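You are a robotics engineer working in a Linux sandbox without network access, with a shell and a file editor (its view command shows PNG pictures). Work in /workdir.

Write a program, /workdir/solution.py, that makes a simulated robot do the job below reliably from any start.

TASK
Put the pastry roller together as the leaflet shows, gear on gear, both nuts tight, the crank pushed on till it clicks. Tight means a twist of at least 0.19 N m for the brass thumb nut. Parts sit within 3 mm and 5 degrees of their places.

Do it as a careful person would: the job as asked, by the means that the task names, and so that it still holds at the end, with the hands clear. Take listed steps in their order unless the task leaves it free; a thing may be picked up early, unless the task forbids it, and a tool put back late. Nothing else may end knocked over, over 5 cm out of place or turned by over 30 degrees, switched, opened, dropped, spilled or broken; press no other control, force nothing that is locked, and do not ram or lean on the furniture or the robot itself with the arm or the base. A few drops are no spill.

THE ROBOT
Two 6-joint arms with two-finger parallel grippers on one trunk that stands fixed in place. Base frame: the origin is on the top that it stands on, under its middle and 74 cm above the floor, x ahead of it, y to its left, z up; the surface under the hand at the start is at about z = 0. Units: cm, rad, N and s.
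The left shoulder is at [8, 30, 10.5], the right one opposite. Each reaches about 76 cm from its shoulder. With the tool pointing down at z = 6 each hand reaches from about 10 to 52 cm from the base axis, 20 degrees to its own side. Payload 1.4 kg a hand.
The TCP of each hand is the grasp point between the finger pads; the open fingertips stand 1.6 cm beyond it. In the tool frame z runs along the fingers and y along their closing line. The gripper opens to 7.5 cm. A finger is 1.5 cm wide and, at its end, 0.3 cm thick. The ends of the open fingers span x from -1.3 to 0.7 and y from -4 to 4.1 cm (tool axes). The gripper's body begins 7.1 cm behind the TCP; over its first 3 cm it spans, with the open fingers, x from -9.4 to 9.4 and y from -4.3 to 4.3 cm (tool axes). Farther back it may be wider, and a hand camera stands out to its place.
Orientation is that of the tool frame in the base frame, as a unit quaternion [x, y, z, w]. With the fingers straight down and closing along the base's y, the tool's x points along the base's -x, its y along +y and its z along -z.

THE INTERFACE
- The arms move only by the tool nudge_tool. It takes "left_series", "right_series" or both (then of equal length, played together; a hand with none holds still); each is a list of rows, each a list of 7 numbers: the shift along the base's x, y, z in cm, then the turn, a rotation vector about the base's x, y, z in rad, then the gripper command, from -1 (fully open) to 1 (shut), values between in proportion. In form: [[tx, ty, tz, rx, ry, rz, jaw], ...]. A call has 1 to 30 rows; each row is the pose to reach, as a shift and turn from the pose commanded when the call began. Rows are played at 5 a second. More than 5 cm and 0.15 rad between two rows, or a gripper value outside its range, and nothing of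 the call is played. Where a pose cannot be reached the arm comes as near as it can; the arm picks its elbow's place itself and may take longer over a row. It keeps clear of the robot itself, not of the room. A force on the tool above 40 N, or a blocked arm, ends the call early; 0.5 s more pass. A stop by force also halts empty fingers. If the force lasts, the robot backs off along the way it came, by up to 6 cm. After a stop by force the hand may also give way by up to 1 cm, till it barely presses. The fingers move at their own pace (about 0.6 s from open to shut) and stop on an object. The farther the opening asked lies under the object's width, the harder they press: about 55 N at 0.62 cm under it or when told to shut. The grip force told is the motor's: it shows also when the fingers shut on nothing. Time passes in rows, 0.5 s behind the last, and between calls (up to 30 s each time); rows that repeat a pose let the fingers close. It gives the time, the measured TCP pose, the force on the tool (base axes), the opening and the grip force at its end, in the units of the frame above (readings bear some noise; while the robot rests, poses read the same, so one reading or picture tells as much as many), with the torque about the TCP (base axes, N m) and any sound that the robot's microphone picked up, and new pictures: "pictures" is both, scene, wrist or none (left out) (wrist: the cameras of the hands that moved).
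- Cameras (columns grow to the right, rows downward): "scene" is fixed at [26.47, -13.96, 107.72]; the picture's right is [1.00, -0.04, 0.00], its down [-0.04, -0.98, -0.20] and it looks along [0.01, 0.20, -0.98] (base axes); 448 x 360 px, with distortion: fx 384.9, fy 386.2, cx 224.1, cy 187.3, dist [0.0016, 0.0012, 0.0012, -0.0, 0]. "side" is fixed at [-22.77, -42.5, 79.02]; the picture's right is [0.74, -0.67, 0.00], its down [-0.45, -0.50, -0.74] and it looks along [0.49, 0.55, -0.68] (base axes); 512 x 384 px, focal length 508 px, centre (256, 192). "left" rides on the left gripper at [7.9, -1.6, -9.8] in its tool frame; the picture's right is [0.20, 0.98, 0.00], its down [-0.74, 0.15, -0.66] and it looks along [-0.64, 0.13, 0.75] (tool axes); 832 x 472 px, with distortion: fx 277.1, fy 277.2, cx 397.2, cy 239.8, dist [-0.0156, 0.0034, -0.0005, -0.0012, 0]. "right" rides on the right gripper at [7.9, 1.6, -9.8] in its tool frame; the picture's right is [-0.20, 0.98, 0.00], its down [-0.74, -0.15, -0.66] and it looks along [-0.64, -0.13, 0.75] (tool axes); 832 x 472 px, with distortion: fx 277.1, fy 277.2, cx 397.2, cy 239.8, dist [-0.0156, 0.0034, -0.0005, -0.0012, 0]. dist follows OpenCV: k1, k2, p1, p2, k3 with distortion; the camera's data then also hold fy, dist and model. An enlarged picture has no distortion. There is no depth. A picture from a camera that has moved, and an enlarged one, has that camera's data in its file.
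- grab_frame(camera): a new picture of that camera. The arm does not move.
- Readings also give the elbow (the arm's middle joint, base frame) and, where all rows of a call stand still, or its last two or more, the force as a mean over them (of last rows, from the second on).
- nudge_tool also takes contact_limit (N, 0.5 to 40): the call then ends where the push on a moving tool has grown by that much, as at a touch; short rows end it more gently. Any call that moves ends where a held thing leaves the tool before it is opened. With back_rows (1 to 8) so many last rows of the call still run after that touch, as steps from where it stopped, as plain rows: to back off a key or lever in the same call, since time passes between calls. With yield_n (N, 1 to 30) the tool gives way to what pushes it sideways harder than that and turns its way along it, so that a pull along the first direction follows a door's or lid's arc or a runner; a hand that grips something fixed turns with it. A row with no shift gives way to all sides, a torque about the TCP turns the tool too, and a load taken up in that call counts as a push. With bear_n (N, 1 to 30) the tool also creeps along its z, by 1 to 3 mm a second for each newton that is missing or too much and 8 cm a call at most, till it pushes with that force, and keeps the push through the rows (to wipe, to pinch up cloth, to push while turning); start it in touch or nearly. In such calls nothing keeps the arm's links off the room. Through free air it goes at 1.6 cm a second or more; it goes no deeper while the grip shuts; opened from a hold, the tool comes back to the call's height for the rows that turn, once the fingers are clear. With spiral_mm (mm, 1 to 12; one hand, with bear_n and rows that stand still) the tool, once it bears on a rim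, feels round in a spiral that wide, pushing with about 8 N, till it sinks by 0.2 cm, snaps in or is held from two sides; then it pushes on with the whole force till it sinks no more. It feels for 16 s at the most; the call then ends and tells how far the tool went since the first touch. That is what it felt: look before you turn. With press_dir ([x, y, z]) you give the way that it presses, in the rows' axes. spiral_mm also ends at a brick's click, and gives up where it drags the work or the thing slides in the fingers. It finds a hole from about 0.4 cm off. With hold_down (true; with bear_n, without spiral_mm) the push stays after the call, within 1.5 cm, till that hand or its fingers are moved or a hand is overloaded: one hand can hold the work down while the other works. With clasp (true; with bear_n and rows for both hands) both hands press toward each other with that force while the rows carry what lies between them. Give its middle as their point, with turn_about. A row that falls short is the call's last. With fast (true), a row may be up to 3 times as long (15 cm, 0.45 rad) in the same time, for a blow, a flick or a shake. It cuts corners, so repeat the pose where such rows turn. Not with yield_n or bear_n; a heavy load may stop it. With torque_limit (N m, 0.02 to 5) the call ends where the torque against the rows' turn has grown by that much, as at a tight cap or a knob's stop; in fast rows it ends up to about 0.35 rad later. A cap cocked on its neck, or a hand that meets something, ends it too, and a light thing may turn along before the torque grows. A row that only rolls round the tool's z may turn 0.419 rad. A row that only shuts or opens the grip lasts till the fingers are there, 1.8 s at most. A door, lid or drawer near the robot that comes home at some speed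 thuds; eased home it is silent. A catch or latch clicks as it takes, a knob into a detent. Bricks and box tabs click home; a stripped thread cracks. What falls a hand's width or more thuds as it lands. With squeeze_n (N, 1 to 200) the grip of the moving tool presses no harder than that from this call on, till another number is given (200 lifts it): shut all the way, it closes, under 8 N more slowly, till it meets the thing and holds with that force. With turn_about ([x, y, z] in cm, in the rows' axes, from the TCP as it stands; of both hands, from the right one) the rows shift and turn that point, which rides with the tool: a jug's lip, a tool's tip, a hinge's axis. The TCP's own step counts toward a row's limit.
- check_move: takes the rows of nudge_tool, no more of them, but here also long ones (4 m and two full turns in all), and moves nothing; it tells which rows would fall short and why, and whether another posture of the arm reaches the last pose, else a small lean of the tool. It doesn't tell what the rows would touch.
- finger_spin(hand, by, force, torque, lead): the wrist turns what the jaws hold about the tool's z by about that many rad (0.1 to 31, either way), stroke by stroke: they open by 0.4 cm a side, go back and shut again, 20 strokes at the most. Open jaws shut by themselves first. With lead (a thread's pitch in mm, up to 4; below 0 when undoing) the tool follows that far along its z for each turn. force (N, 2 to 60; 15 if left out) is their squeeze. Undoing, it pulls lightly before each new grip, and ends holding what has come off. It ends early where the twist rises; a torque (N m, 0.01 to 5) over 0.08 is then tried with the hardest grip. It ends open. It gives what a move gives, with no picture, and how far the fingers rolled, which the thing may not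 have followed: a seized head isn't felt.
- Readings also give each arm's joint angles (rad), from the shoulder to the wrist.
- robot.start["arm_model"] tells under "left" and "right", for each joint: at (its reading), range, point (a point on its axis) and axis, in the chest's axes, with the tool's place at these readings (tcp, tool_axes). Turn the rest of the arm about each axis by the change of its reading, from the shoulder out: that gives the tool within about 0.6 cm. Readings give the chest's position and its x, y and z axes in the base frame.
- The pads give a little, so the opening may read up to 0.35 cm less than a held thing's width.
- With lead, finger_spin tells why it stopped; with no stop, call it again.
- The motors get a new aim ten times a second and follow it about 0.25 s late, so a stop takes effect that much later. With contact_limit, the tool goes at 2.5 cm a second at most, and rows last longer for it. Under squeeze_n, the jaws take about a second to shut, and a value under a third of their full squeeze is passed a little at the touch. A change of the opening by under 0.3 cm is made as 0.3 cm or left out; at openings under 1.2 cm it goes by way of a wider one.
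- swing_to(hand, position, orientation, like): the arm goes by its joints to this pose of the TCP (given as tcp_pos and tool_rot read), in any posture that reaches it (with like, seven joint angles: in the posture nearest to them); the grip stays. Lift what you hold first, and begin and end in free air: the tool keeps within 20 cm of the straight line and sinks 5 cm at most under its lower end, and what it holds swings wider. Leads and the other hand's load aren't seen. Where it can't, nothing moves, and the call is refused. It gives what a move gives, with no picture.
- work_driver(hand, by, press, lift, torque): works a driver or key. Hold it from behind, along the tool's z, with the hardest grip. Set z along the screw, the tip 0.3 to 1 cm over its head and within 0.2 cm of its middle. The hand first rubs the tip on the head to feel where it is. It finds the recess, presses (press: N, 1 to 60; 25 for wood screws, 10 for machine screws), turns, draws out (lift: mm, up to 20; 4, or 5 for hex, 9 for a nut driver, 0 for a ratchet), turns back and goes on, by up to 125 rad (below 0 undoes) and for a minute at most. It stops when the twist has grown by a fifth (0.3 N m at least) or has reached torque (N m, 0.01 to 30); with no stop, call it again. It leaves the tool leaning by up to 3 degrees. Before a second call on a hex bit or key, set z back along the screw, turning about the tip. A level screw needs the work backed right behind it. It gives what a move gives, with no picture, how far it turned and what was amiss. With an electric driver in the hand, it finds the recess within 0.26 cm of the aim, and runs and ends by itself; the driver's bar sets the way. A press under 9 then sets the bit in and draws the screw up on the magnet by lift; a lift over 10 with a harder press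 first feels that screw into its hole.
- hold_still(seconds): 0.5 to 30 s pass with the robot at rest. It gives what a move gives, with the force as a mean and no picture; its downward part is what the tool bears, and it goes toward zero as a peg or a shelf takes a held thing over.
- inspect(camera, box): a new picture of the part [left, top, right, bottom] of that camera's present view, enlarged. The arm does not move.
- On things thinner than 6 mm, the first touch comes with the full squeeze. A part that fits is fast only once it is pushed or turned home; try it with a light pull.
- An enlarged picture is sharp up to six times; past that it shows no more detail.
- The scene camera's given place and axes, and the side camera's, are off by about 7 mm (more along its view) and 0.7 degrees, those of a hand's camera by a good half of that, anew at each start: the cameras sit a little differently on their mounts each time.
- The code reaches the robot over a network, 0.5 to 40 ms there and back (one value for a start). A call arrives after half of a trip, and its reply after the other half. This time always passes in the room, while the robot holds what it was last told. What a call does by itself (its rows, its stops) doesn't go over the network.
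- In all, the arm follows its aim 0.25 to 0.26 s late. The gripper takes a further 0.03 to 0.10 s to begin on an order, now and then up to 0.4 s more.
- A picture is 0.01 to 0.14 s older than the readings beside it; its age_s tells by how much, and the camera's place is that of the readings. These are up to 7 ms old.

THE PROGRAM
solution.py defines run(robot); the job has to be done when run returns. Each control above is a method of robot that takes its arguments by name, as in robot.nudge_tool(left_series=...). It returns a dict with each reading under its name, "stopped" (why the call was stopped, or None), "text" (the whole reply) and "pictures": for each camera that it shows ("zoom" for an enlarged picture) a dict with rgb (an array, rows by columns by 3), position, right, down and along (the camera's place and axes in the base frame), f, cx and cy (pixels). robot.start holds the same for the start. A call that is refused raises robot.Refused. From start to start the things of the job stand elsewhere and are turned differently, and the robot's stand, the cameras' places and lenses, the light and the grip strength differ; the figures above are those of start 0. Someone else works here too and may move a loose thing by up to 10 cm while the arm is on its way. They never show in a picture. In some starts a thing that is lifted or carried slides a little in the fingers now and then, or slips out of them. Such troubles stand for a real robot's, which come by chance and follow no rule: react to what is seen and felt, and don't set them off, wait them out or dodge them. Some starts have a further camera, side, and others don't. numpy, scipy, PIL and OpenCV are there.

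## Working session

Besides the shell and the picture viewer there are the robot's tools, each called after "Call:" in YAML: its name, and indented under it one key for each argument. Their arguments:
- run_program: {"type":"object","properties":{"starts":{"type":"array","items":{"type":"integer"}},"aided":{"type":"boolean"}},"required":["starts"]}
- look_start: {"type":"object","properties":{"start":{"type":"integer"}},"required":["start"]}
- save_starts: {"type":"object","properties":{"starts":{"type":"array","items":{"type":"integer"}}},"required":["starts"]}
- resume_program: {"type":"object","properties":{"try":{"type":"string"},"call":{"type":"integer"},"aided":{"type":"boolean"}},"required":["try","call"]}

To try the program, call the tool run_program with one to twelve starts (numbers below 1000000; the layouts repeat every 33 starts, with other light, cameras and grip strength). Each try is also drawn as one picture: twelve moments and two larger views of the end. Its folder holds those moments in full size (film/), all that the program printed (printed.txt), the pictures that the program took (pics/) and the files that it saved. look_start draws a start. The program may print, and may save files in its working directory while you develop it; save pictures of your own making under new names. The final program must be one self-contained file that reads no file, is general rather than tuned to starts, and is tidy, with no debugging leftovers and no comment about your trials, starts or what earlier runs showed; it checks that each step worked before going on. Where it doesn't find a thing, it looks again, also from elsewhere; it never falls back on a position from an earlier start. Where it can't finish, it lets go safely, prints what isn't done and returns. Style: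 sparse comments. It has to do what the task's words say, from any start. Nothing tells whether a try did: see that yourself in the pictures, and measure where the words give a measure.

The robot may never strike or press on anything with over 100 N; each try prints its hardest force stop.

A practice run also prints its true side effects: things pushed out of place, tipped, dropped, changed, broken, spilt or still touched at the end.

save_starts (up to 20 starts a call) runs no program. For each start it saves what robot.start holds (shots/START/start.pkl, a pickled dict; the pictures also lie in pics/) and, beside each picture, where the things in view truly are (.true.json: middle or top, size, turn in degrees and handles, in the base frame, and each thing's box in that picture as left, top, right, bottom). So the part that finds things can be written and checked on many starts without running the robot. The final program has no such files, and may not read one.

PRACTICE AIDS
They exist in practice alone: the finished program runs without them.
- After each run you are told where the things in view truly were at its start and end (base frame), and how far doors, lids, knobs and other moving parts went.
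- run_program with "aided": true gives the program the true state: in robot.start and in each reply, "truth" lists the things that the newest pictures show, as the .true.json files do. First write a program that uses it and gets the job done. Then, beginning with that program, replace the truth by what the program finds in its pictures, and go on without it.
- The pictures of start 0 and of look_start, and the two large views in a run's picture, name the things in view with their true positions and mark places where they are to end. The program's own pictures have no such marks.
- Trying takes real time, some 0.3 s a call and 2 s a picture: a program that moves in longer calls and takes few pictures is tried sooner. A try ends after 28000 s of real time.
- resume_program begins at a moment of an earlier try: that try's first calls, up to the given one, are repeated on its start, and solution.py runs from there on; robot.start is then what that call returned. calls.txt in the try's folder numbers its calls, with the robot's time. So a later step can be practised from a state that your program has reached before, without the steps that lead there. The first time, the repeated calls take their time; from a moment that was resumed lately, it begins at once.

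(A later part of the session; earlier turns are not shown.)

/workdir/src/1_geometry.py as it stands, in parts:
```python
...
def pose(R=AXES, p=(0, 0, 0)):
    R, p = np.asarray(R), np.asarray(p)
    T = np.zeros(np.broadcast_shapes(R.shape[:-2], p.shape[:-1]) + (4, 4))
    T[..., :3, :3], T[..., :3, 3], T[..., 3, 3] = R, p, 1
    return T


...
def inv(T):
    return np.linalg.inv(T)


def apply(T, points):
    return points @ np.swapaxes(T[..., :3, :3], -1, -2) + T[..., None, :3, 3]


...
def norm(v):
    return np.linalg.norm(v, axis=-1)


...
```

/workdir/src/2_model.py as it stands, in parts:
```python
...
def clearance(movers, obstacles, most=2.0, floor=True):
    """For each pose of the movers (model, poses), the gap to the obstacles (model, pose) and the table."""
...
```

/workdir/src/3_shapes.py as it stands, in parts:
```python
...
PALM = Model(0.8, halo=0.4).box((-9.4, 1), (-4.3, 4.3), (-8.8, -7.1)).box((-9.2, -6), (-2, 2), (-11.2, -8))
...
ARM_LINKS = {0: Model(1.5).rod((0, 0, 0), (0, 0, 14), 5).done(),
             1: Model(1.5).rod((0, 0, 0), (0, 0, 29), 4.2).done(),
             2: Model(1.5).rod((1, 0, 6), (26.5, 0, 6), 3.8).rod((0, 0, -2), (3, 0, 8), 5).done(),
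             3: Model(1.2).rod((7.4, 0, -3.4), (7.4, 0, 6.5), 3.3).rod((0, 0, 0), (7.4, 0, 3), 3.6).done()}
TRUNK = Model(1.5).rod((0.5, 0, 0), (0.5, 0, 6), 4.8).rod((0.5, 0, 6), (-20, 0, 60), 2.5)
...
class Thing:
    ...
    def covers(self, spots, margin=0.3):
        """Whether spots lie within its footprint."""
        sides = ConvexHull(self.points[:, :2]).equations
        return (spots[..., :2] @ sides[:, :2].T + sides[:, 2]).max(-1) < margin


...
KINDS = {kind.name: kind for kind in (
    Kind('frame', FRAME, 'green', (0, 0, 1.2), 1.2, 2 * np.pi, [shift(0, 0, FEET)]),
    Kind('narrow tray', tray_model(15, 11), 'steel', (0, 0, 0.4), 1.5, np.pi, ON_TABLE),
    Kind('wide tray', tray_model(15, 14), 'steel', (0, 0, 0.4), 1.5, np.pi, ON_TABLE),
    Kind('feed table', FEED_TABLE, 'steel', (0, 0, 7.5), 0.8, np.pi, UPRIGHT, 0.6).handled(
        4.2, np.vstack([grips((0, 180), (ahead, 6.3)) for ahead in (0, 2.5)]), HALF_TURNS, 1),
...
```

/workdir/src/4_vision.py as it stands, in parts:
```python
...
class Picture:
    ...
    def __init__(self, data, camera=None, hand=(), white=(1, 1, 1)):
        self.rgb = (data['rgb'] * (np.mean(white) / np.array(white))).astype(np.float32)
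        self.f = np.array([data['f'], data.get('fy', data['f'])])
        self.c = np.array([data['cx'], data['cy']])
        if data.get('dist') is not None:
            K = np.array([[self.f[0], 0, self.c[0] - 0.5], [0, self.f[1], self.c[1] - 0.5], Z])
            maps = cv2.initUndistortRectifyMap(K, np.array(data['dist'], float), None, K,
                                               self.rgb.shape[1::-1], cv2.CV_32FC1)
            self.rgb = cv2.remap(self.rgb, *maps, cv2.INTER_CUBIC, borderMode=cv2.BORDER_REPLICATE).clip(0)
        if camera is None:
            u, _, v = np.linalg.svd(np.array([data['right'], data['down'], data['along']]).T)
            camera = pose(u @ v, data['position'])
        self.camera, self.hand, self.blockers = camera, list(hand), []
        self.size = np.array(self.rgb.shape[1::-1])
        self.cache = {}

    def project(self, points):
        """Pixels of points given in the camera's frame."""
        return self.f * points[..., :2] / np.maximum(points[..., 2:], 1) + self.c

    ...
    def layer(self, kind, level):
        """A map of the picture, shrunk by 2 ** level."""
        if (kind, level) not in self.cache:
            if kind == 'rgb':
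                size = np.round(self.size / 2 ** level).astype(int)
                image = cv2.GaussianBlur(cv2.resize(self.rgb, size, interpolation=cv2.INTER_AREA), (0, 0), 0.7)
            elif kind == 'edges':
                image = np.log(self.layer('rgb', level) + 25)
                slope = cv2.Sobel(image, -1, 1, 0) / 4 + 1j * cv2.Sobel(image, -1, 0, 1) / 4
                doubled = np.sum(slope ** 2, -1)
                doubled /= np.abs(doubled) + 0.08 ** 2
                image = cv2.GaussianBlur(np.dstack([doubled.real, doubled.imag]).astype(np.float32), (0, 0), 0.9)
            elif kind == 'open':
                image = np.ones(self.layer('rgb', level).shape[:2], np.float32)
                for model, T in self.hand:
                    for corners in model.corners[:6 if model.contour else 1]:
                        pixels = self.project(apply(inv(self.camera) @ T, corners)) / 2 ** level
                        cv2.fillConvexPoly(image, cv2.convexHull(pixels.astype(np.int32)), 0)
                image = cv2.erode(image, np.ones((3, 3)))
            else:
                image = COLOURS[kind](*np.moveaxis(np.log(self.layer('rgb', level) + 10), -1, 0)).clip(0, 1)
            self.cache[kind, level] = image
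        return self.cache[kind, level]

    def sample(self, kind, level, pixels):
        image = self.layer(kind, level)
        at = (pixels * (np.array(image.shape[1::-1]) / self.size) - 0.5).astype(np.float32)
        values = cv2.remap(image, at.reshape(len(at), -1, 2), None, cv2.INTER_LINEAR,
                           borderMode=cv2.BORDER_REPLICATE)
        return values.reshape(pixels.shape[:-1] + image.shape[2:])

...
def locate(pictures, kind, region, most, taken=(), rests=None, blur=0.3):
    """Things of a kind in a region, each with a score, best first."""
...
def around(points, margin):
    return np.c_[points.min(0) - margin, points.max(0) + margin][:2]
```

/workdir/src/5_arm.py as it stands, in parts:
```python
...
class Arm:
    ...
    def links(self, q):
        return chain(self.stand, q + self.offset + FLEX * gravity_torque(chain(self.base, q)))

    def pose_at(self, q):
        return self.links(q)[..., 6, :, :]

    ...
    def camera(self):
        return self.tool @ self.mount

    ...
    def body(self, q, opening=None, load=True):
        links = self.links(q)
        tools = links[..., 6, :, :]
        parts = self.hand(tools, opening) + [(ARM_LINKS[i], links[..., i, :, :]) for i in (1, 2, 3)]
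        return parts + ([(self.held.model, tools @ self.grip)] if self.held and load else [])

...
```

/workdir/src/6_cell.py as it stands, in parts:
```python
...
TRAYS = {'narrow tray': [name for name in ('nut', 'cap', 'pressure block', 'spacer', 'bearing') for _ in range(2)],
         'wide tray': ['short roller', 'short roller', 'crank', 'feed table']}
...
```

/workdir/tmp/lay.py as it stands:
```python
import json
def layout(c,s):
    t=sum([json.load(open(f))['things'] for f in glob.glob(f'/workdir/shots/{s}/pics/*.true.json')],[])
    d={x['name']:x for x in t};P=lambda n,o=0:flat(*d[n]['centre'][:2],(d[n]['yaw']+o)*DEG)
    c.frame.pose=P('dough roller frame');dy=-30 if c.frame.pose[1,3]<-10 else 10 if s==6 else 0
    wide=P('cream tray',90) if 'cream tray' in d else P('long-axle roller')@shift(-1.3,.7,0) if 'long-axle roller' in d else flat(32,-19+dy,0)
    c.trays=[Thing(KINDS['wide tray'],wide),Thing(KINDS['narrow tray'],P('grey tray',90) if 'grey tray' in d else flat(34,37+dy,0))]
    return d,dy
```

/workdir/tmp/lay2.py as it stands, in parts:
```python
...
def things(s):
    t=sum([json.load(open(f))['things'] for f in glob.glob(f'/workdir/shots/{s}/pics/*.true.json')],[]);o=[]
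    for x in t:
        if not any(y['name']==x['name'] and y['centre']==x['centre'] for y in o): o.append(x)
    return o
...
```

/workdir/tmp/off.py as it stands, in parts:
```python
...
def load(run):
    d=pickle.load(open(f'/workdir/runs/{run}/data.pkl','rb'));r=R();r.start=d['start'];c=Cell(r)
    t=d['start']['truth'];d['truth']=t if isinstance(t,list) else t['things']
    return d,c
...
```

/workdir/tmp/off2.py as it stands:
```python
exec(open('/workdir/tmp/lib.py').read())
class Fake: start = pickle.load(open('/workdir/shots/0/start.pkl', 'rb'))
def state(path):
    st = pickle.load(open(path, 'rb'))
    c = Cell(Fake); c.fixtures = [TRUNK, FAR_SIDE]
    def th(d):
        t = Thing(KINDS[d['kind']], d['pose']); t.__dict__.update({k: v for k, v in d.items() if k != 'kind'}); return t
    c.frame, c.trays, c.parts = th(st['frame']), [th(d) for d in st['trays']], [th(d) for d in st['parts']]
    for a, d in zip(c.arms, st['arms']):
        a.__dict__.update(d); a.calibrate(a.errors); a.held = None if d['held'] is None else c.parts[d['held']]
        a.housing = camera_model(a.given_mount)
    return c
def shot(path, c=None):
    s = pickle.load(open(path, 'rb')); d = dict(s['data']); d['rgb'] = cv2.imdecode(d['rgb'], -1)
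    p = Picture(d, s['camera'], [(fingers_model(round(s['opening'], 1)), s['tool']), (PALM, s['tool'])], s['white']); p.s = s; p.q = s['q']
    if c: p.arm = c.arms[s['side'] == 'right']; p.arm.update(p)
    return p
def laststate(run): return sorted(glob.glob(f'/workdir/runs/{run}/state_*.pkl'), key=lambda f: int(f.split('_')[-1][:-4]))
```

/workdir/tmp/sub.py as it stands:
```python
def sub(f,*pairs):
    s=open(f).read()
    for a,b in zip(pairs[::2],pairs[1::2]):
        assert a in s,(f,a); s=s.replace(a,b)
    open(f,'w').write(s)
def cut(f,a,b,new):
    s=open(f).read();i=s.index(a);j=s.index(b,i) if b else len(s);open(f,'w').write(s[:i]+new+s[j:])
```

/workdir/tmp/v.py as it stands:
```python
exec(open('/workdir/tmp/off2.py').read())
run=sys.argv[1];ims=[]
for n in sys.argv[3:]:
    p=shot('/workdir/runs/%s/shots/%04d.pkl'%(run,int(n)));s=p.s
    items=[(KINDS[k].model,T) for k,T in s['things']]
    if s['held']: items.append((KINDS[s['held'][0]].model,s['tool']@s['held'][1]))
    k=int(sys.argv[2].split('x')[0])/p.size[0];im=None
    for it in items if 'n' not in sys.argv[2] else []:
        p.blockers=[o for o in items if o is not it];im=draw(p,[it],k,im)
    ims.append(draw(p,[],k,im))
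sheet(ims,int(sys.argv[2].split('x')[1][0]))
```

```bash
cd /workdir && OMP_NUM_THREADS=1 python tmp/v.py 028_start3 700x2 68 70 && cp tmp/a.png tmp/b.png && OMP_NUM_THREADS=1 python tmp/v.py 028_start12 700x2 65 67 && python - <<'EOF'
import cv2,numpy as np
a=cv2.imread('/workdir/tmp/a.png');b=cv2.imread('/workdir/tmp/b.png')
cv2.imwrite('/workdir/tmp/a.png',np.vstack([b,a]))
EOF
```

```text
(no output)
```

View /workdir/tmp/a.png

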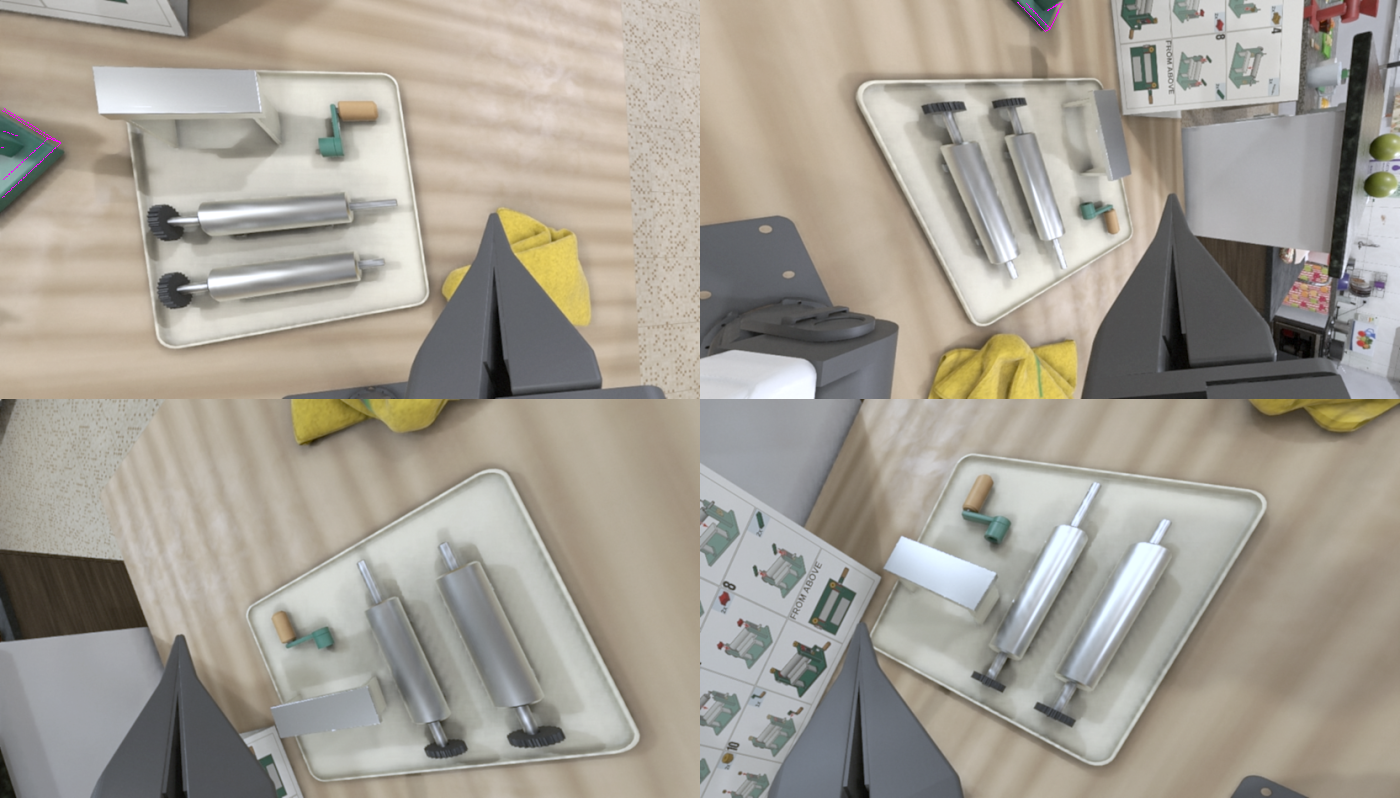

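```bash
cd /workdir && cp -r src tmp/src_bak2 && python - <<'EOF'
exec(open('tmp/sub.py').read())
sub('src/4_vision.py',
'''                image = np.ones(self.layer('rgb', level).shape[:2], np.float32)
                for model, T in self.hand:
                    for corners in model.corners[:6 if model.contour else 1]:
                        pixels = self.project(apply(inv(self.camera) @ T, corners)) / 2 ** level
                        cv2.fillConvexPoly(image, cv2.convexHull(pixels.astype(np.int32)), 0)
                image = cv2.erode(image, np.ones((3, 3)))
''','''                image = np.ones(self.layer('rgb', level).shape[:2], np.float32)
                for model, T in self.hand + self.explained:
                    for corners in model.corners[:1 if model is PALM else None]:
                        pixels = self.project(apply(inv(self.camera) @ T, corners)) / 2 ** level
                        cv2.fillConvexPoly(image, cv2.convexHull(pixels.astype(np.int32)), 0)
                image = cv2.erode(image, np.ones((5, 5) if self.explained else (3, 3)))
''',
'''        self.camera, self.hand, self.blockers = camera, list(hand), []
''','''        self.camera, self.hand, self.blockers, self.explained = camera, list(hand), [], []
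''',
'''    def sample(self, kind, level, pixels):
''','''    def explain(self, things):
        """Keeps what the picture shows of these things from counting as a sign of others."""
        self.explained = [(thing.model, thing.pose) for thing in things]
        self.cache.pop(('open', 1), None)

    def sample(self, kind, level, pixels):
''')
EOF
cat > tmp/t10.py <<'EOF'
exec(open('/workdir/tmp/off2.py').read()); exec(open('/workdir/tmp/lay2.py').read())
K=KINDS['feed table']
R=[('028',s) for s in (3,12,2,4,7,8,10,11,13,14,15,29)]+[('027',s) for s in (1,5,22)]
for r,s in R[int(sys.argv[1])::2]:
    run=f'{r}_start{s}';f=laststate(run)[0];c=state(f);n=int(f.split('_')[-1][:-4])
    c.parts=[q for q in c.parts if q.kind is not K]
    P=[shot(x,c) for x in sorted(glob.glob(f'runs/{run}/shots/*.pkl')) if int(x[-8:-4])<=n][-2:]
    tr=[x for x in things(s) if x['name']=='feed table'];tr=np.array(tr[0]['centre']) if tr else np.zeros(3)
    region=around(c.trays[1].points,0);known=[c.frame]+c.parts
    t0=time.time()
    for p in P: p.explain(known)
    out=locate(P,K,region,6,known)
    print(s,round(time.time()-t0),' | '.join('%s %.2f %.2f z%.1f'%('T' if norm((t.centre-tr)[:2])<4 else '-',t.score,t.found,t.pose[2,3]) for t in out),flush=True)
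EOF
export OMP_NUM_THREADS=1; python tmp/t10.py 0 > tmp/o0.txt 2>&1 & python tmp/t10.py 1 > tmp/o1.txt 2>&1; wait; cat tmp/o0.txt tmp/o1.txt
```

```text
3 1 T 0.80 0.26 z0.4 | - 0.74 0.26 z-0.8 | - 0.73 0.25 z-0.8 | - 0.67 0.27 z0.1 | - 0.67 0.27 z0.1 | - 0.59 0.05 z0.3
2 1 T 0.92 0.38 z0.1 | - 0.62 0.06 z0.5 | - 0.61 0.09 z0.6 | - 0.55 0.04 z0.4
7 1 T 0.81 0.37 z0.1 | T 0.81 0.38 z0.1 | - 0.58 0.17 z-0.1 | - 0.58 0.05 z0.6 | - 0.54 0.09 z0.3
10 1 T 0.85 0.26 z0.5 | T 0.84 0.25 z0.5 | T 0.84 0.26 z0.5 | T 0.84 0.25 z0.5 | T 0.56 0.07 z0.2
13 1 T 0.87 0.36 z0.2 | T 0.87 0.40 z0.2 | T 0.87 0.41 z0.2 | T 0.87 0.42 z0.2 | - 0.56 0.09 z0.5 | - 0.55 0.10 z0.5
15 1 T 0.81 0.39 z0.1 | T 0.81 0.41 z0.2 | T 0.80 0.40 z0.2 | - 0.53 0.08 z0.2 | - 0.49 0.07 z0.4
1 1 T 0.78 0.29 z-0.1 | - 0.67 0.11 z0.1 | T 0.55 0.04 z0.4
22 1 T 0.92 0.44 z0.1 | T 0.92 0.43 z0.1 | T 0.92 0.39 z0.1 | - 0.53 0.09 z0.5
12 1 T 0.80 0.34 z0.2 | - 0.63 0.18 z0.1 | - 0.63 0.18 z0.1 | - 0.61 0.19 z0.2
4 1 T 0.91 0.32 z-0.1 | T 0.91 0.32 z-0.1 | T 0.90 0.31 z-0.0 | - 0.66 0.18 z-0.1 | - 0.66 0.17 z-0.1
8 1 T 0.95 0.36 z0.2 | T 0.95 0.43 z0.0 | T 0.95 0.43 z0.0 | - 0.60 0.07 z0.2 | - 0.60 0.12 z0.2 | - 0.52 0.17 z0.8
11 1 T 0.97 0.41 z-0.1 | T 0.97 0.41 z-0.1 | T 0.97 0.41 z-0.0 | T 0.97 0.41 z-0.1 | T 0.97 0.43 z-0.0 | - 0.66 0.09 z0.1
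14 1 T 0.89 0.34 z0.2 | T 0.89 0.33 z0.2 | T 0.87 0.34 z0.2 | - 0.59 0.18 z0.6 | - 0.55 0.05 z0.5
29 1 T 0.90 0.43 z0.4 | T 0.90 0.43 z0.4 | T 0.90 0.43 z0.4 | T 0.90 0.43 z0.4 | - 0.56 0.07 z0.5
5 1 T 0.92 0.36 z0.3 | T 0.91 0.36 z0.3 | - 0.61 0.20 z0.3 | - 0.60 0.21 z0.2 | - 0.53 0.22 z0.2 | - 0.51 0.21 z0.4
```

```bash
cd /workdir && python - <<'EOF'
import json,glob
for s in (3,12,14):
    t=sum([json.load(open(f))['things'] for f in glob.glob(f'/workdir/shots/{s}/pics/*.true.json')],[])
    seen=set()
    for x in t:
        if x['name'] not in seen:
            seen.add(x['name']); 
            if s==3 or 'table' in x['name'] or 'tray' in x['name']: print(s,x['name'],x['centre'],x.get('foot_top_z'),x.get('size'),x.get('tilt'))
EOF
cat > tmp/t11.py <<'EOF'
exec(open('/workdir/tmp/off2.py').read()); exec(open('/workdir/tmp/lay2.py').read())
R=[('028',s) for s in (3,12,2,4,7,8,10,11,13,14,15,29)]+[('027',s) for s in (1,5,22)]
res=[]
for r,s in R[int(sys.argv[1])::2]:
    run=f'{r}_start{s}';f=laststate(run)[0];c=state(f);n=int(f.split('_')[-1][:-4])
    old=c.parts;c.parts=[]
    S=[shot(x,c) for x in sorted(glob.glob(f'runs/{run}/shots/*.pkl')) if int(x[-8:-4])<=n][-4:]
    for k,(name,contents) in enumerate(TRAYS.items()):
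        P=S[2*k:2*k+2];region=around(c.trays[k].points,0)
        for i,nm in enumerate(contents+sorted(set(contents))):
            known=[c.frame]+c.parts;K=KINDS[nm]
            for p in P: p.explain(known)
            out=[t for t in locate(P,K,region,6,known) if not any(o.covers(t.centre) for o in known)]
            for t in out: t.dz=t.pose[2,3]-K.rests[0][2,3]
            out.sort(key=lambda t:-t.score-t.found)
            if not out: 
                if i<len(contents): print(s,nm,'NONE')
                continue
            t=out[0];ok=any(norm((t.centre-o.centre)[:2])<.7 for o in old)
            res.append((s,nm,i<len(contents),ok,t.score,t.found,t.dz))
            if i<len(contents): c.parts.append(t)
pickle.dump(res,open(f'tmp/res{sys.argv[1]}.pkl','wb'))
EOF
cat > tmp/t11b.py <<'EOF'
import pickle,numpy as np
res=sum([pickle.load(open(f'/workdir/tmp/res{i}.pkl','rb')) for i in (0,1)],[])
for nm in dict.fromkeys(r[1] for r in res):
    for real in (True,False):
        a=sorted([r for r in res if r[1]==nm and r[2]==real],key=lambda r:(r[4]+r[5])*(1 if real else -1))
        print(nm,real,len(a),' | '.join('%d%s %.2f %.2f z%.1f'%(r[0],'' if r[3] else '!',*r[4:]) for r in a[:5]), ('dz %.2f..%.2f mean %.2f'%(min(r[6] for r in a),max(r[6] for r in a),np.mean([r[6] for r in a])),[r[0] for r in a if not r[3]]) if real else '')
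EOF
export OMP_NUM_THREADS=1; time (python tmp/t11.py 0 > tmp/o0.txt 2>&1 & python tmp/t11.py 1 > tmp/o1.txt 2>&1; wait); cat tmp/o0.txt tmp/o1.txt; python tmp/t11b.py
```

```text
3 dough roller frame [32.0, 10.5, 7.8] [0.0, 15.6] [21.0, 14.0, 15.6] 0
3 brass bearing [24.0, 43.4, 1.3] [0.4, 2.2] [2.7, 3.4, 1.8] 0
3 spacer block [24.0, 37.0, 2.3] [0.4, 4.2] [2.7, 3.4, 3.8] 0
3 pressure block [24.0, 30.6, 1.1] [0.4, 1.9] [2.7, 3.4, 1.4] 0
3 long-axle roller [30.4, -21.8, 2.3] [0.5, 4.1] [3.6, 3.6, 23.4] 90
3 short-axle roller [23.4, -21.5, 2.3] [0.4, 4.1] [3.6, 3.6, 21.0] 90
3 feed table [40.2, -15.0, 4.2] [0.4, 7.9] [12.0, 4.2, 7.5] 0
3 cheek cap [41.5, 43.6, 1.0] [0.4, 1.5] [1.8, 7.0, 1.1] 0
3 crank [41.0, -28.0, 1.5] [0.4, 2.6] [6.6, 2.2, 7.0] 90
3 brass thumb nut [38.0, 31.0, 1.2] [0.4, 2.0] [2.6, 2.6, 1.6] 0
3 grey tray [34.5, 37.0, 0.6] [0.0, 1.2] [22.0, 30.0, 1.2] 0
12 feed table [39.8, -44.7, 4.2] [0.4, 7.9] [12.0, 4.2, 7.5] 0
14 feed table [46.9, -15.6, 4.0] [0.0, 7.9] [12.0, 4.2, 7.5] 2
14 grey tray [33.9, 36.3, 0.6] [0.0, 1.2] [22.0, 30.0, 1.2] 0
14 cream tray [32.9, -20.1, 0.6] [0.0, 1.2] [28.0, 30.0, 1.2] 0
nut True 30 8 0.88 0.34 z0.1 | 8 0.77 0.46 z-0.1 | 13 1.00 0.39 z-0.7 | 13 1.05 0.34 z-0.7 | 5 0.94 0.49 z0.1 ('dz -0.73..0.29 mean -0.11', [])
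nut False 1 22! 0.39 0.07 z0.1 
cap True 30 8 0.77 0.49 z-0.0 | 8 0.80 0.48 z-0.1 | 7 0.96 0.42 z0.3 | 12 0.99 0.41 z-0.3 | 5 0.99 0.44 z-0.2 ('dz -0.52..0.34 mean -0.09', [])
cap False 1 13! 0.09 0.07 z0.3 
pressure block True 30 13 0.67 0.47 z-0.4 | 13 0.72 0.43 z-0.3 | 7 0.82 0.46 z-0.1 | 8 0.79 0.51 z-0.2 | 14 0.71 0.59 z-0.1 ('dz -0.46..0.36 mean -0.12', [])
pressure block False 0  
spacer True 30 13 0.65 0.43 z-0.1 | 13 0.73 0.45 z-0.2 | 8 0.76 0.45 z-0.2 | 3 0.80 0.43 z0.1 | 14 0.72 0.55 z0.0 ('dz -0.42..0.22 mean -0.08', [])
spacer False 15 29! 0.43 0.19 z-0.1 | 14! 0.38 0.22 z-0.0 | 10! 0.40 0.18 z0.2 | 13! 0.39 0.16 z0.5 | 15! 0.34 0.18 z0.1 
bearing True 30 3 0.45 0.55 z0.4 | 11 0.49 0.50 z-0.2 | 7 0.60 0.46 z-0.2 | 2 0.47 0.61 z0.1 | 22 0.48 0.60 z-0.1 ('dz -0.47..0.44 mean -0.07', [])
bearing False 1 22! 0.19 0.09 z-0.1 
short roller True 30 4 0.76 0.21 z-0.0 | 4! 0.80 0.26 z0.0 | 29 0.83 0.24 z-0.1 | 14 0.80 0.28 z0.1 | 3 0.81 0.27 z-0.3 ('dz -0.55..0.07 mean -0.21', [4, 1, 3, 8, 14, 29, 10, 12, 15, 13, 22, 7, 2, 11, 5])
short roller False 13 2! 0.57 0.26 z-0.1 | 15! 0.59 0.19 z-0.1 | 3! 0.61 0.16 z0.1 | 13! 0.59 0.15 z0.4 | 12! 0.53 0.18 z0.1 
crank True 15 8 0.63 0.40 z0.2 | 3 0.70 0.36 z-0.2 | 10 0.70 0.39 z0.0 | 4 0.74 0.41 z0.3 | 5 0.75 0.46 z-0.0 ('dz -0.49..0.33 mean -0.15', [])
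crank False 0  
feed table True 15 3! 0.80 0.26 z0.0 | 1! 0.78 0.29 z-0.5 | 10 0.85 0.26 z0.1 | 12! 0.80 0.34 z-0.2 | 7 0.81 0.37 z-0.3 ('dz -0.53..0.10 mean -0.24', [3, 1, 12, 5])
feed table False 15 10! 0.83 0.21 z0.1 | 4! 0.78 0.26 z-0.3 | 3! 0.74 0.26 z-1.2 | 7! 0.68 0.21 z-0.1 | 5! 0.61 0.20 z-0.1 
real	2m26.536s
user	4m26.799s
sys	0m1.440s
```

```bash
cd /workdir && sed -n 24,62p runs/027_start1/printed.txt | cut -c1-220; sed -n 20,75p runs/027_start22/printed.txt | cut -c1-200
```

```text
[129 332s 379] saved SEAT 0
[129 332s 379] FETCH feed table right [-0.17  0.    7.28] [ 0.17  0.   -0.98] [0. 0. 0.] False
[132 342s 388] confirm feed table 0.12 0.72 [0.2  0.24 0.05 0.   0.   0.07]
Mishap: the feed table is not where it was.
   ALL ler frame [22.8, 3.4, 7.8] y19 t0; s bearing [23.3, 44.5, 1.3] y-91 t0; s bearing [30.1, 44.3, 1.3] y-91 t0; cer block [23.2, 38.1, 2.3] y-91 t0; cer block [30.0, 37.9, 2.3] y-91 t0; ure block [23.0, 31.7, 1.1] y-
[133 342s 389] saved mishap
[140 363s 406] see_frame 0.5981585489977863 [-0.11 -0.18 -0.   -0.    0.   -0.  ]
[148 386s 426] confirm long roller 0.4 0.88 [-0.17 -0.34  0.41 -0.   -0.   -0.02]
[148 386s 426] confirm short roller 0.42 0.91 [-0.15 -0.45  0.34 -0.    0.   -0.01]
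[148 386s 427] found feed table [ 41.22 -18.05   4.06] 0.8142505497803676
[148 386s 427] FETCH feed table right [ 2.67 -0.    7.28] [-0.17  0.   -0.98] [  0.   0. 180.] False
[150 390s 432] confirm feed table 0.39 0.83 [-0.46 -0.33 -0.18  0.01  0.    0.01]
[151 395s 435]     learn [-0.06  0.11 -0.25] [ -3.77   9.48 -23.22  24.07   0.24   2.48] [0. 0. 0. 0. 0. 0.]
[152 398s 437]     learn [0.1  0.16 0.17] [-2.61  6.45 -2.3   7.56 -1.3   1.84] [ -3.01   7.59 -18.58  19.25   0.19   1.98]
[153 402s 440]     learn [ 0.05 -0.1   0.01] [ 3.37 -0.05  0.39  0.53 -1.11  2.57] [ -4.32  10.81 -19.73  23.03  -0.46   2.9 ]
[154 403s 442] gripped 4.16 [-0.01 -0.02 -0.  ]
[155 403s 443] see_held 0.15 0.41 [ 0.06  0.11 -0.02  0.64  0.01 -0.47]
[155 403s 443] see_held 0.5 0.41 [ 0.06  0.11 -0.02  0.64  0.   -0.47]
Mishap: there is no free way.
   ALL ler frame [22.8, 3.4, 7.8] y19 t0; s bearing [23.3, 44.5, 1.3] y-91 t0; s bearing [30.1, 44.3, 1.3] y-91 t0; cer block [23.2, 38.1, 2.3] y-91 t0; cer block [30.0, 37.9, 2.3] y-91 t0; ure block [23.0, 31.7, 1.1] y-
[157 405s 448] saved mishap
[163 421s 472] see_frame 0.5340081727327145 [-0.27  0.19 -0.23  0.01  0.   -0.  ]
[165 436s 493]     learn [0.19 0.02 1.12] [ 33.85 -33.52  66.33 -66.06 -28.14  40.27] [0. 0. 0. 0. 0. 0.]
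[166 436s 493] see_held 0.1 0.54 [ 0.17 -0.19  0.14 -1.15 -0.36  0.42]
[166 436s 494] see_held 0.5 0.53 [ 0.17 -0.26  0.15 -1.72 -0.35  0.47]
[167 441s 501] laid [ 0.04 -0.21  0.6 ]
[169 444s 504] FETCH feed table right [ 0.17 -0.    7.28] [-0.17  0.   -0.98] [  0.   0. 180.] False
[172 450s 509] confirm feed table 0.5 0.78 [ 0.07 -0.15 -0.02 -0.01 -0.01  0.02]
[173 454s 513]     learn [0.18 0.06 1.23] [ 32.71 -21.11  64.47 -71.29 -30.25  40.3 ] [0. 0. 0. 0. 0. 0.]
[174 457s 516]     learn [-0.02 -0.01  0.64] [  4.29  -4.68  28.99 -33.21  -5.18   3.3 ] [ 26.17 -16.89  40.   -40.   -24.2   32.24]
[175 460s 519]     learn [ 0.06 -0.07  0.68] [  7.56   1.47  26.32 -33.34  -4.52   6.33] [ 28.32 -19.23  40.   -40.   -26.79  33.89]
Mishap: the hand did not get down to the feed table.
   ALL ler frame [22.8, 3.4, 7.8] y19 t0; s bearing [23.3, 44.5, 1.3] y-91 t0; s bearing [30.1, 44.3, 1.3] y-91 t0; cer block [23.2, 38.1, 2.3] y-91 t0; cer block [30.0, 37.9, 2.3] y-91 t0; ure block [23.0, 31.7, 1.1] y-
[176 460s 519] saved mishap
[183 479s 535] see_frame 0.5580579836983992 [ 0.26 -0.04 -0.13  0.    0.01  0.  ]
[188 494s 550] found feed table [ 10.42 -11.53   3.44] 0.7746544184779453
[188 494s 550] FETCH feed table right [-0.17  0.    7.28] [ 0.17  0.   -0.98] [0. 0. 0.] False
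[190 501s 555] confirm feed table 0.48 0.71 [ 0.31  0.08  0.33 -0.01  0.    0.  ]
[191 506s 559]     learn [0.18 0.12 0.56] [ 29.65 -20.66  37.47 -38.03 -27.93  37.08] [0. 0. 0. 0. 0. 0.]
[69 244s 243]     learn [-0.07  0.1  -0.04] [-2.86  0.58 -2.66 -1.59  2.11  1.55] [0. 0. 0. 0. 0. 0.]
[70 247s 246]     learn [-0.03  0.02  0.02] [ 3.2   1.78 -1.3  -0.36 -4.05 -0.88] [-2.29  0.46 -2.12 -1.27  1.68  1.24]
[71 250s 247] down [-0.11 -0.04  0.05]
[80 262s 266] see_frame 0.6084107967157337 [ 0.05  0.12 -0.05  0.   -0.   -0.  ]
[80 262s 266] frame [30.78  8.55] 88.88597112282521
[80 262s 266] route [7, 3, 3, 3, 3] [27.75  9.91] 58.88597112282521
[81 269s 271] frame grip left 2 1 [8.7 2.  9.6] [ 1. -0. -0.]
[84 278s 279] see_frame 0.6018678735906826 [-0.09  0.02 -0.07  0.    0.   -0.  ]
[85 282s 281]     learn [ 0.03 -0.04  0.04] [ 1.41  0.57  1.15  0.43 -1.13 -2.39] [-0.69  1.35 -2.78 -1.45 -0.34  0.8 ]
[86 284s 283] down [-0.02 -0.08  0.02]
[94 295s 296] see_frame 0.6203324096755016 [-0.11  0.06 -0.03  0.    0.    0.  ]
[94 295s 296] frame [31.77  8.86] 83.32693799857894
[94 295s 296] route [3, 3, 3, 3] [27.63 10.25] 59.32693799857894
[95 302s 302] frame grip left 5 4 [-8.04  2.    9.57] [ 0.97 -0.   -0.26]
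[98 311s 310] see_frame 0.6049220999824678 [-0.05  0.03 -0.08  0.    0.   -0.  ]
[99 316s 314]     learn [ 0.01  0.09 -0.15] [-3.59 -5.86  2.27 -4.97  3.88  1.92] [ 0.44  1.81 -1.86 -1.11 -1.25 -1.12]
[100 319s 316]     learn [-0.   -0.11 -0.02] [ 2.26 -1.45  1.16  2.08 -0.73 -0.45] [-2.43 -2.88 -0.04 -5.08  1.86  0.42]
[101 323s 319]     learn [ 0.02  0.04 -0.22] [ 1.22 -2.75 -4.64  2.73 -4.68  0.55] [-1.3  -3.6   0.54 -4.05  1.49  0.2 ]
[102 325s 320] down [-0.04 -0.07 -0.11]
[113 341s 343] see_frame 0.6338336534930781 [-0.14  0.04 -0.08 -0.    0.   -0.  ]
[113 341s 343] frame [27.56  9.14] 58.616389346204485
[113 341s 343] saved SEAT 0
[113 341s 343] FETCH feed table right [ 2.67 -0.    7.28] [-0.17  0.   -0.98] [  0.   0. 180.] False
[117 352s 353] confirm feed table 0.7 0.88 [-0.02 -0.01  0.17 -0.01  0.02  0.  ]
[118 357s 357]     learn [-0.15 -0.04 -0.27] [-2.34 -6.78 -0.91 -3.88  2.55 -2.48] [0. 0. 0. 0. 0. 0.]
[119 360s 360]     learn [ 0.07  0.02 -0.11] [ 0.24 -4.74  2.3   1.12 -0.04  0.79] [-1.87 -5.42 -0.73 -3.1   2.04 -1.98]
[120 362s 362] gripped 4.16 [ 0.07 -0.   -0.1 ]
[121 362s 363] see_held 0.15 0.41 [-0.07  0.    0.06 -0.03  1.69 -0.14]
[121 362s 363] see_held 0.5 0.49 [ 0.41 -0.03  0.63 -0.57 -5.32  0.02]
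[124 373s 378]     learn [-0.19 -0.21 -0.43] [-1.44 -4.76 -8.47 -2.52  1.48 -2.62] [0. 0. 0. 0. 0. 0.]
[125 373s 379] see_held 0.09666666666666666 0.43 [ 0.02 -0.06  0.03 -0.42  0.04  0.06]
[125 373s 379] see_held 0.5 0.58 [-0.42  0.1  -0.36  1.09  4.66 -0.31]
[125 373s 379] see_frame 0.54 [ 0.19 -0.01 -0.   -0.12 -0.23  0.05]
[125 373s 379] lowest [2. 2. 2. 2. 2. 2. 2. 2. 2. 2.] 0.36782595419509945
[126 377s 385]     learn [-0.15  0.1   0.02] [-4.83 -0.35  1.55 -1.45  1.7  -0.62] [-1.15 -3.81 -6.78 -2.02  1.18 -2.09]
[127 377s 386] see_held 0.043333333333333335 0.61 [-0.01  0.05 -0.02  0.38 -0.05 -0.06]
[127 377s 387] see_held 0.5 0.55 [-0.01 -0.02 -0.02 -0.17 -0.04 -0.1 ]
[127 377s 387] see_frame 0.55 [-0.09 -0.01 -0.07 -0.03  0.22 -0.06]
[128 381s 392]     learn [ 0.09 -0.    0.05] [ 3.12 -0.65  3.04 -0.88 -3.14 -0.12] [-5.01 -4.09 -5.54 -3.18  2.54 -2.59]
[129 384s 397]     learn [ 0.11 -0.04  0.07] [ 0.99 -1.01  4.43 -2.91  3.05  2.88] [-2.52 -4.61 -3.11 -3.88  0.04 -2.68]
[130 387s 401]     learn [ 0.06 -0.04 -0.12] [ 1.56  0.01 -4.75  4.41  0.71 -1.28] [-2.02 -5.12 -0.9  -5.33  1.56 -1.24]
[130 387s 401] before [-0.01 -0.09  1.21]
[131 389s 404] after [ 0.02 -0.01  0.33]
[131 389s 404] lowest [2. 2. 2. 2. 2. 2. 2. 2. 2. 2.] 0.36610528808775955
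[132 390s 406] seated 0.0 [0.08 0.02 0.02] [3.5, 5.2, 2.0]
[135 394s 410] gauge feed table 0.6 [ 0.1   0.02 -0.03 -0.13 -0.15  0.05] [-0.01 -0.13 -0.03]
[135 394s 410] saved SEAT 1
[135 394s 410] FETCH bearing left [0.   0.92 2.08] [-0.   -0.17 -0.98] [0. 0. 0.] False
[138 402s 419] confirm bearing 0.69 0.68 [-0.13 -0.16  0.08 -0.01 -0.   -0.01]
[139 407s 423]     learn [-0.13  0.09 -0.01] [-4.44 -1.12  0.97 -3.39 -1.49  1.14] [0. 0. 0. 0. 0. 0.]
[140 410s 426]     learn [ 0.04  0.05 -0.  ] [-1.78 -0.54  0.45  1.88  1.18  0.15] [-3.56 -0.9   0.77 -2.71 -1.19  0.92]
[141 412s 428] gripped 2.65 [ 0.07 -0.   -0.  ]
[142 412s 429] see_held 0.15 0.61 [-0.04  0.07  0.08  0.79  0.09  0.01]
[142 412s 429] see_held 0.5 0.63 [-0.04  0.08  0.09  0.86  0.16 -0.  ]
[145 423s 445]     learn [-0.02  0.18 -0.13] [-3.91 -0.72 -4.69 -3.18  2.63  1.19] [0. 0. 0. 0. 0. 0.]
[146 423s 446] see_held 0.09666666666666666 0.78 [ 0.02 -0.03 -0.01 -0.04 -0.28  0.13]
```

```bash
cd /workdir && cat > tmp/e1.py <<'EOF'
exec(open('/workdir/tmp/off2.py').read())
c=state('runs/027_start1/state_176.pkl')
arm=c.arms[1]
print(arm.goal,arm.q,'\n',arm.tool)
q=arm.goal[None];body=arm.body(q)
print(arm.links(arm.goal)[:,:3,3], arm.camera[:3,3])
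for n,b in zip('fingers palm cam l1 l2 l3'.split(),body):
    print(n,clearance([b],[(TRUNK,np.eye(4))],10,False),clearance([b],[(ARM_LINKS[0],arm.stand)],10,False),clearance([b],[(ARM_LINKS[1],body[3][1][0])],10,False))
print(arm.pose_at(arm.goal))
EOF
OMP_NUM_THREADS=1 python tmp/e1.py; sed -n 170,177p runs/027_start1/calls.txt | cut -c1-600; ls runs/027_start1/film; grep -c . runs/027_start1/calls.txt
```

```text
[ 1.368 -0.292  0.682  1.063  0.161 -0.847] [ 1.36  -0.293  0.656  1.097  0.166 -0.854] 
 [[  0.6    -0.792  -0.109  10.349]
 [ -0.783  -0.61    0.122 -11.487]
 [ -0.163   0.012  -0.987   7.947]
 [  0.      0.      0.      1.   ]]
[[  5.998 -30.038   0.041]
 [  6.184 -28.085  10.548]
 [  4.371 -35.231  35.898]
 [  9.103 -10.805  31.749]
 [  9.374 -10.067  24.391]
 [  9.374 -10.067  24.391]
 [ 10.285 -11.421   7.266]] [ 15.354 -19.955  16.932]
fingers [2.907] [5.935] [5.51]
palm [5.548] [7.318] [6.315]
cam [10.] [6.151] [5.665]
l1 [6.069] [-2.797] [-0.]
l2 [10.] [10.] [-3.627]
l3 [9.905] [10.] [10.]
[[  0.602  -0.792  -0.104  10.285]
 [ -0.782  -0.611   0.125 -11.421]
 [ -0.163   0.006  -0.987   7.266]
 [  0.      0.      0.      1.   ]]
170 448.4 s nudge_tool
171 449.6 s nudge_tool
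172 449.6 s inspect
173 453.9 s nudge_tool
174 457.2 s nudge_tool
175 460.5 s nudge_tool
176 460.5 s grab_frame
177 461.6 s nudge_tool
00_0s.png
01_27s.png
02_53s.png
03_94s.png
04_130s.png
05_175s.png
06_239s.png
07_296s.png
08_363s.png
09_454s.png
10_545s.png
11_646s.png
240
```

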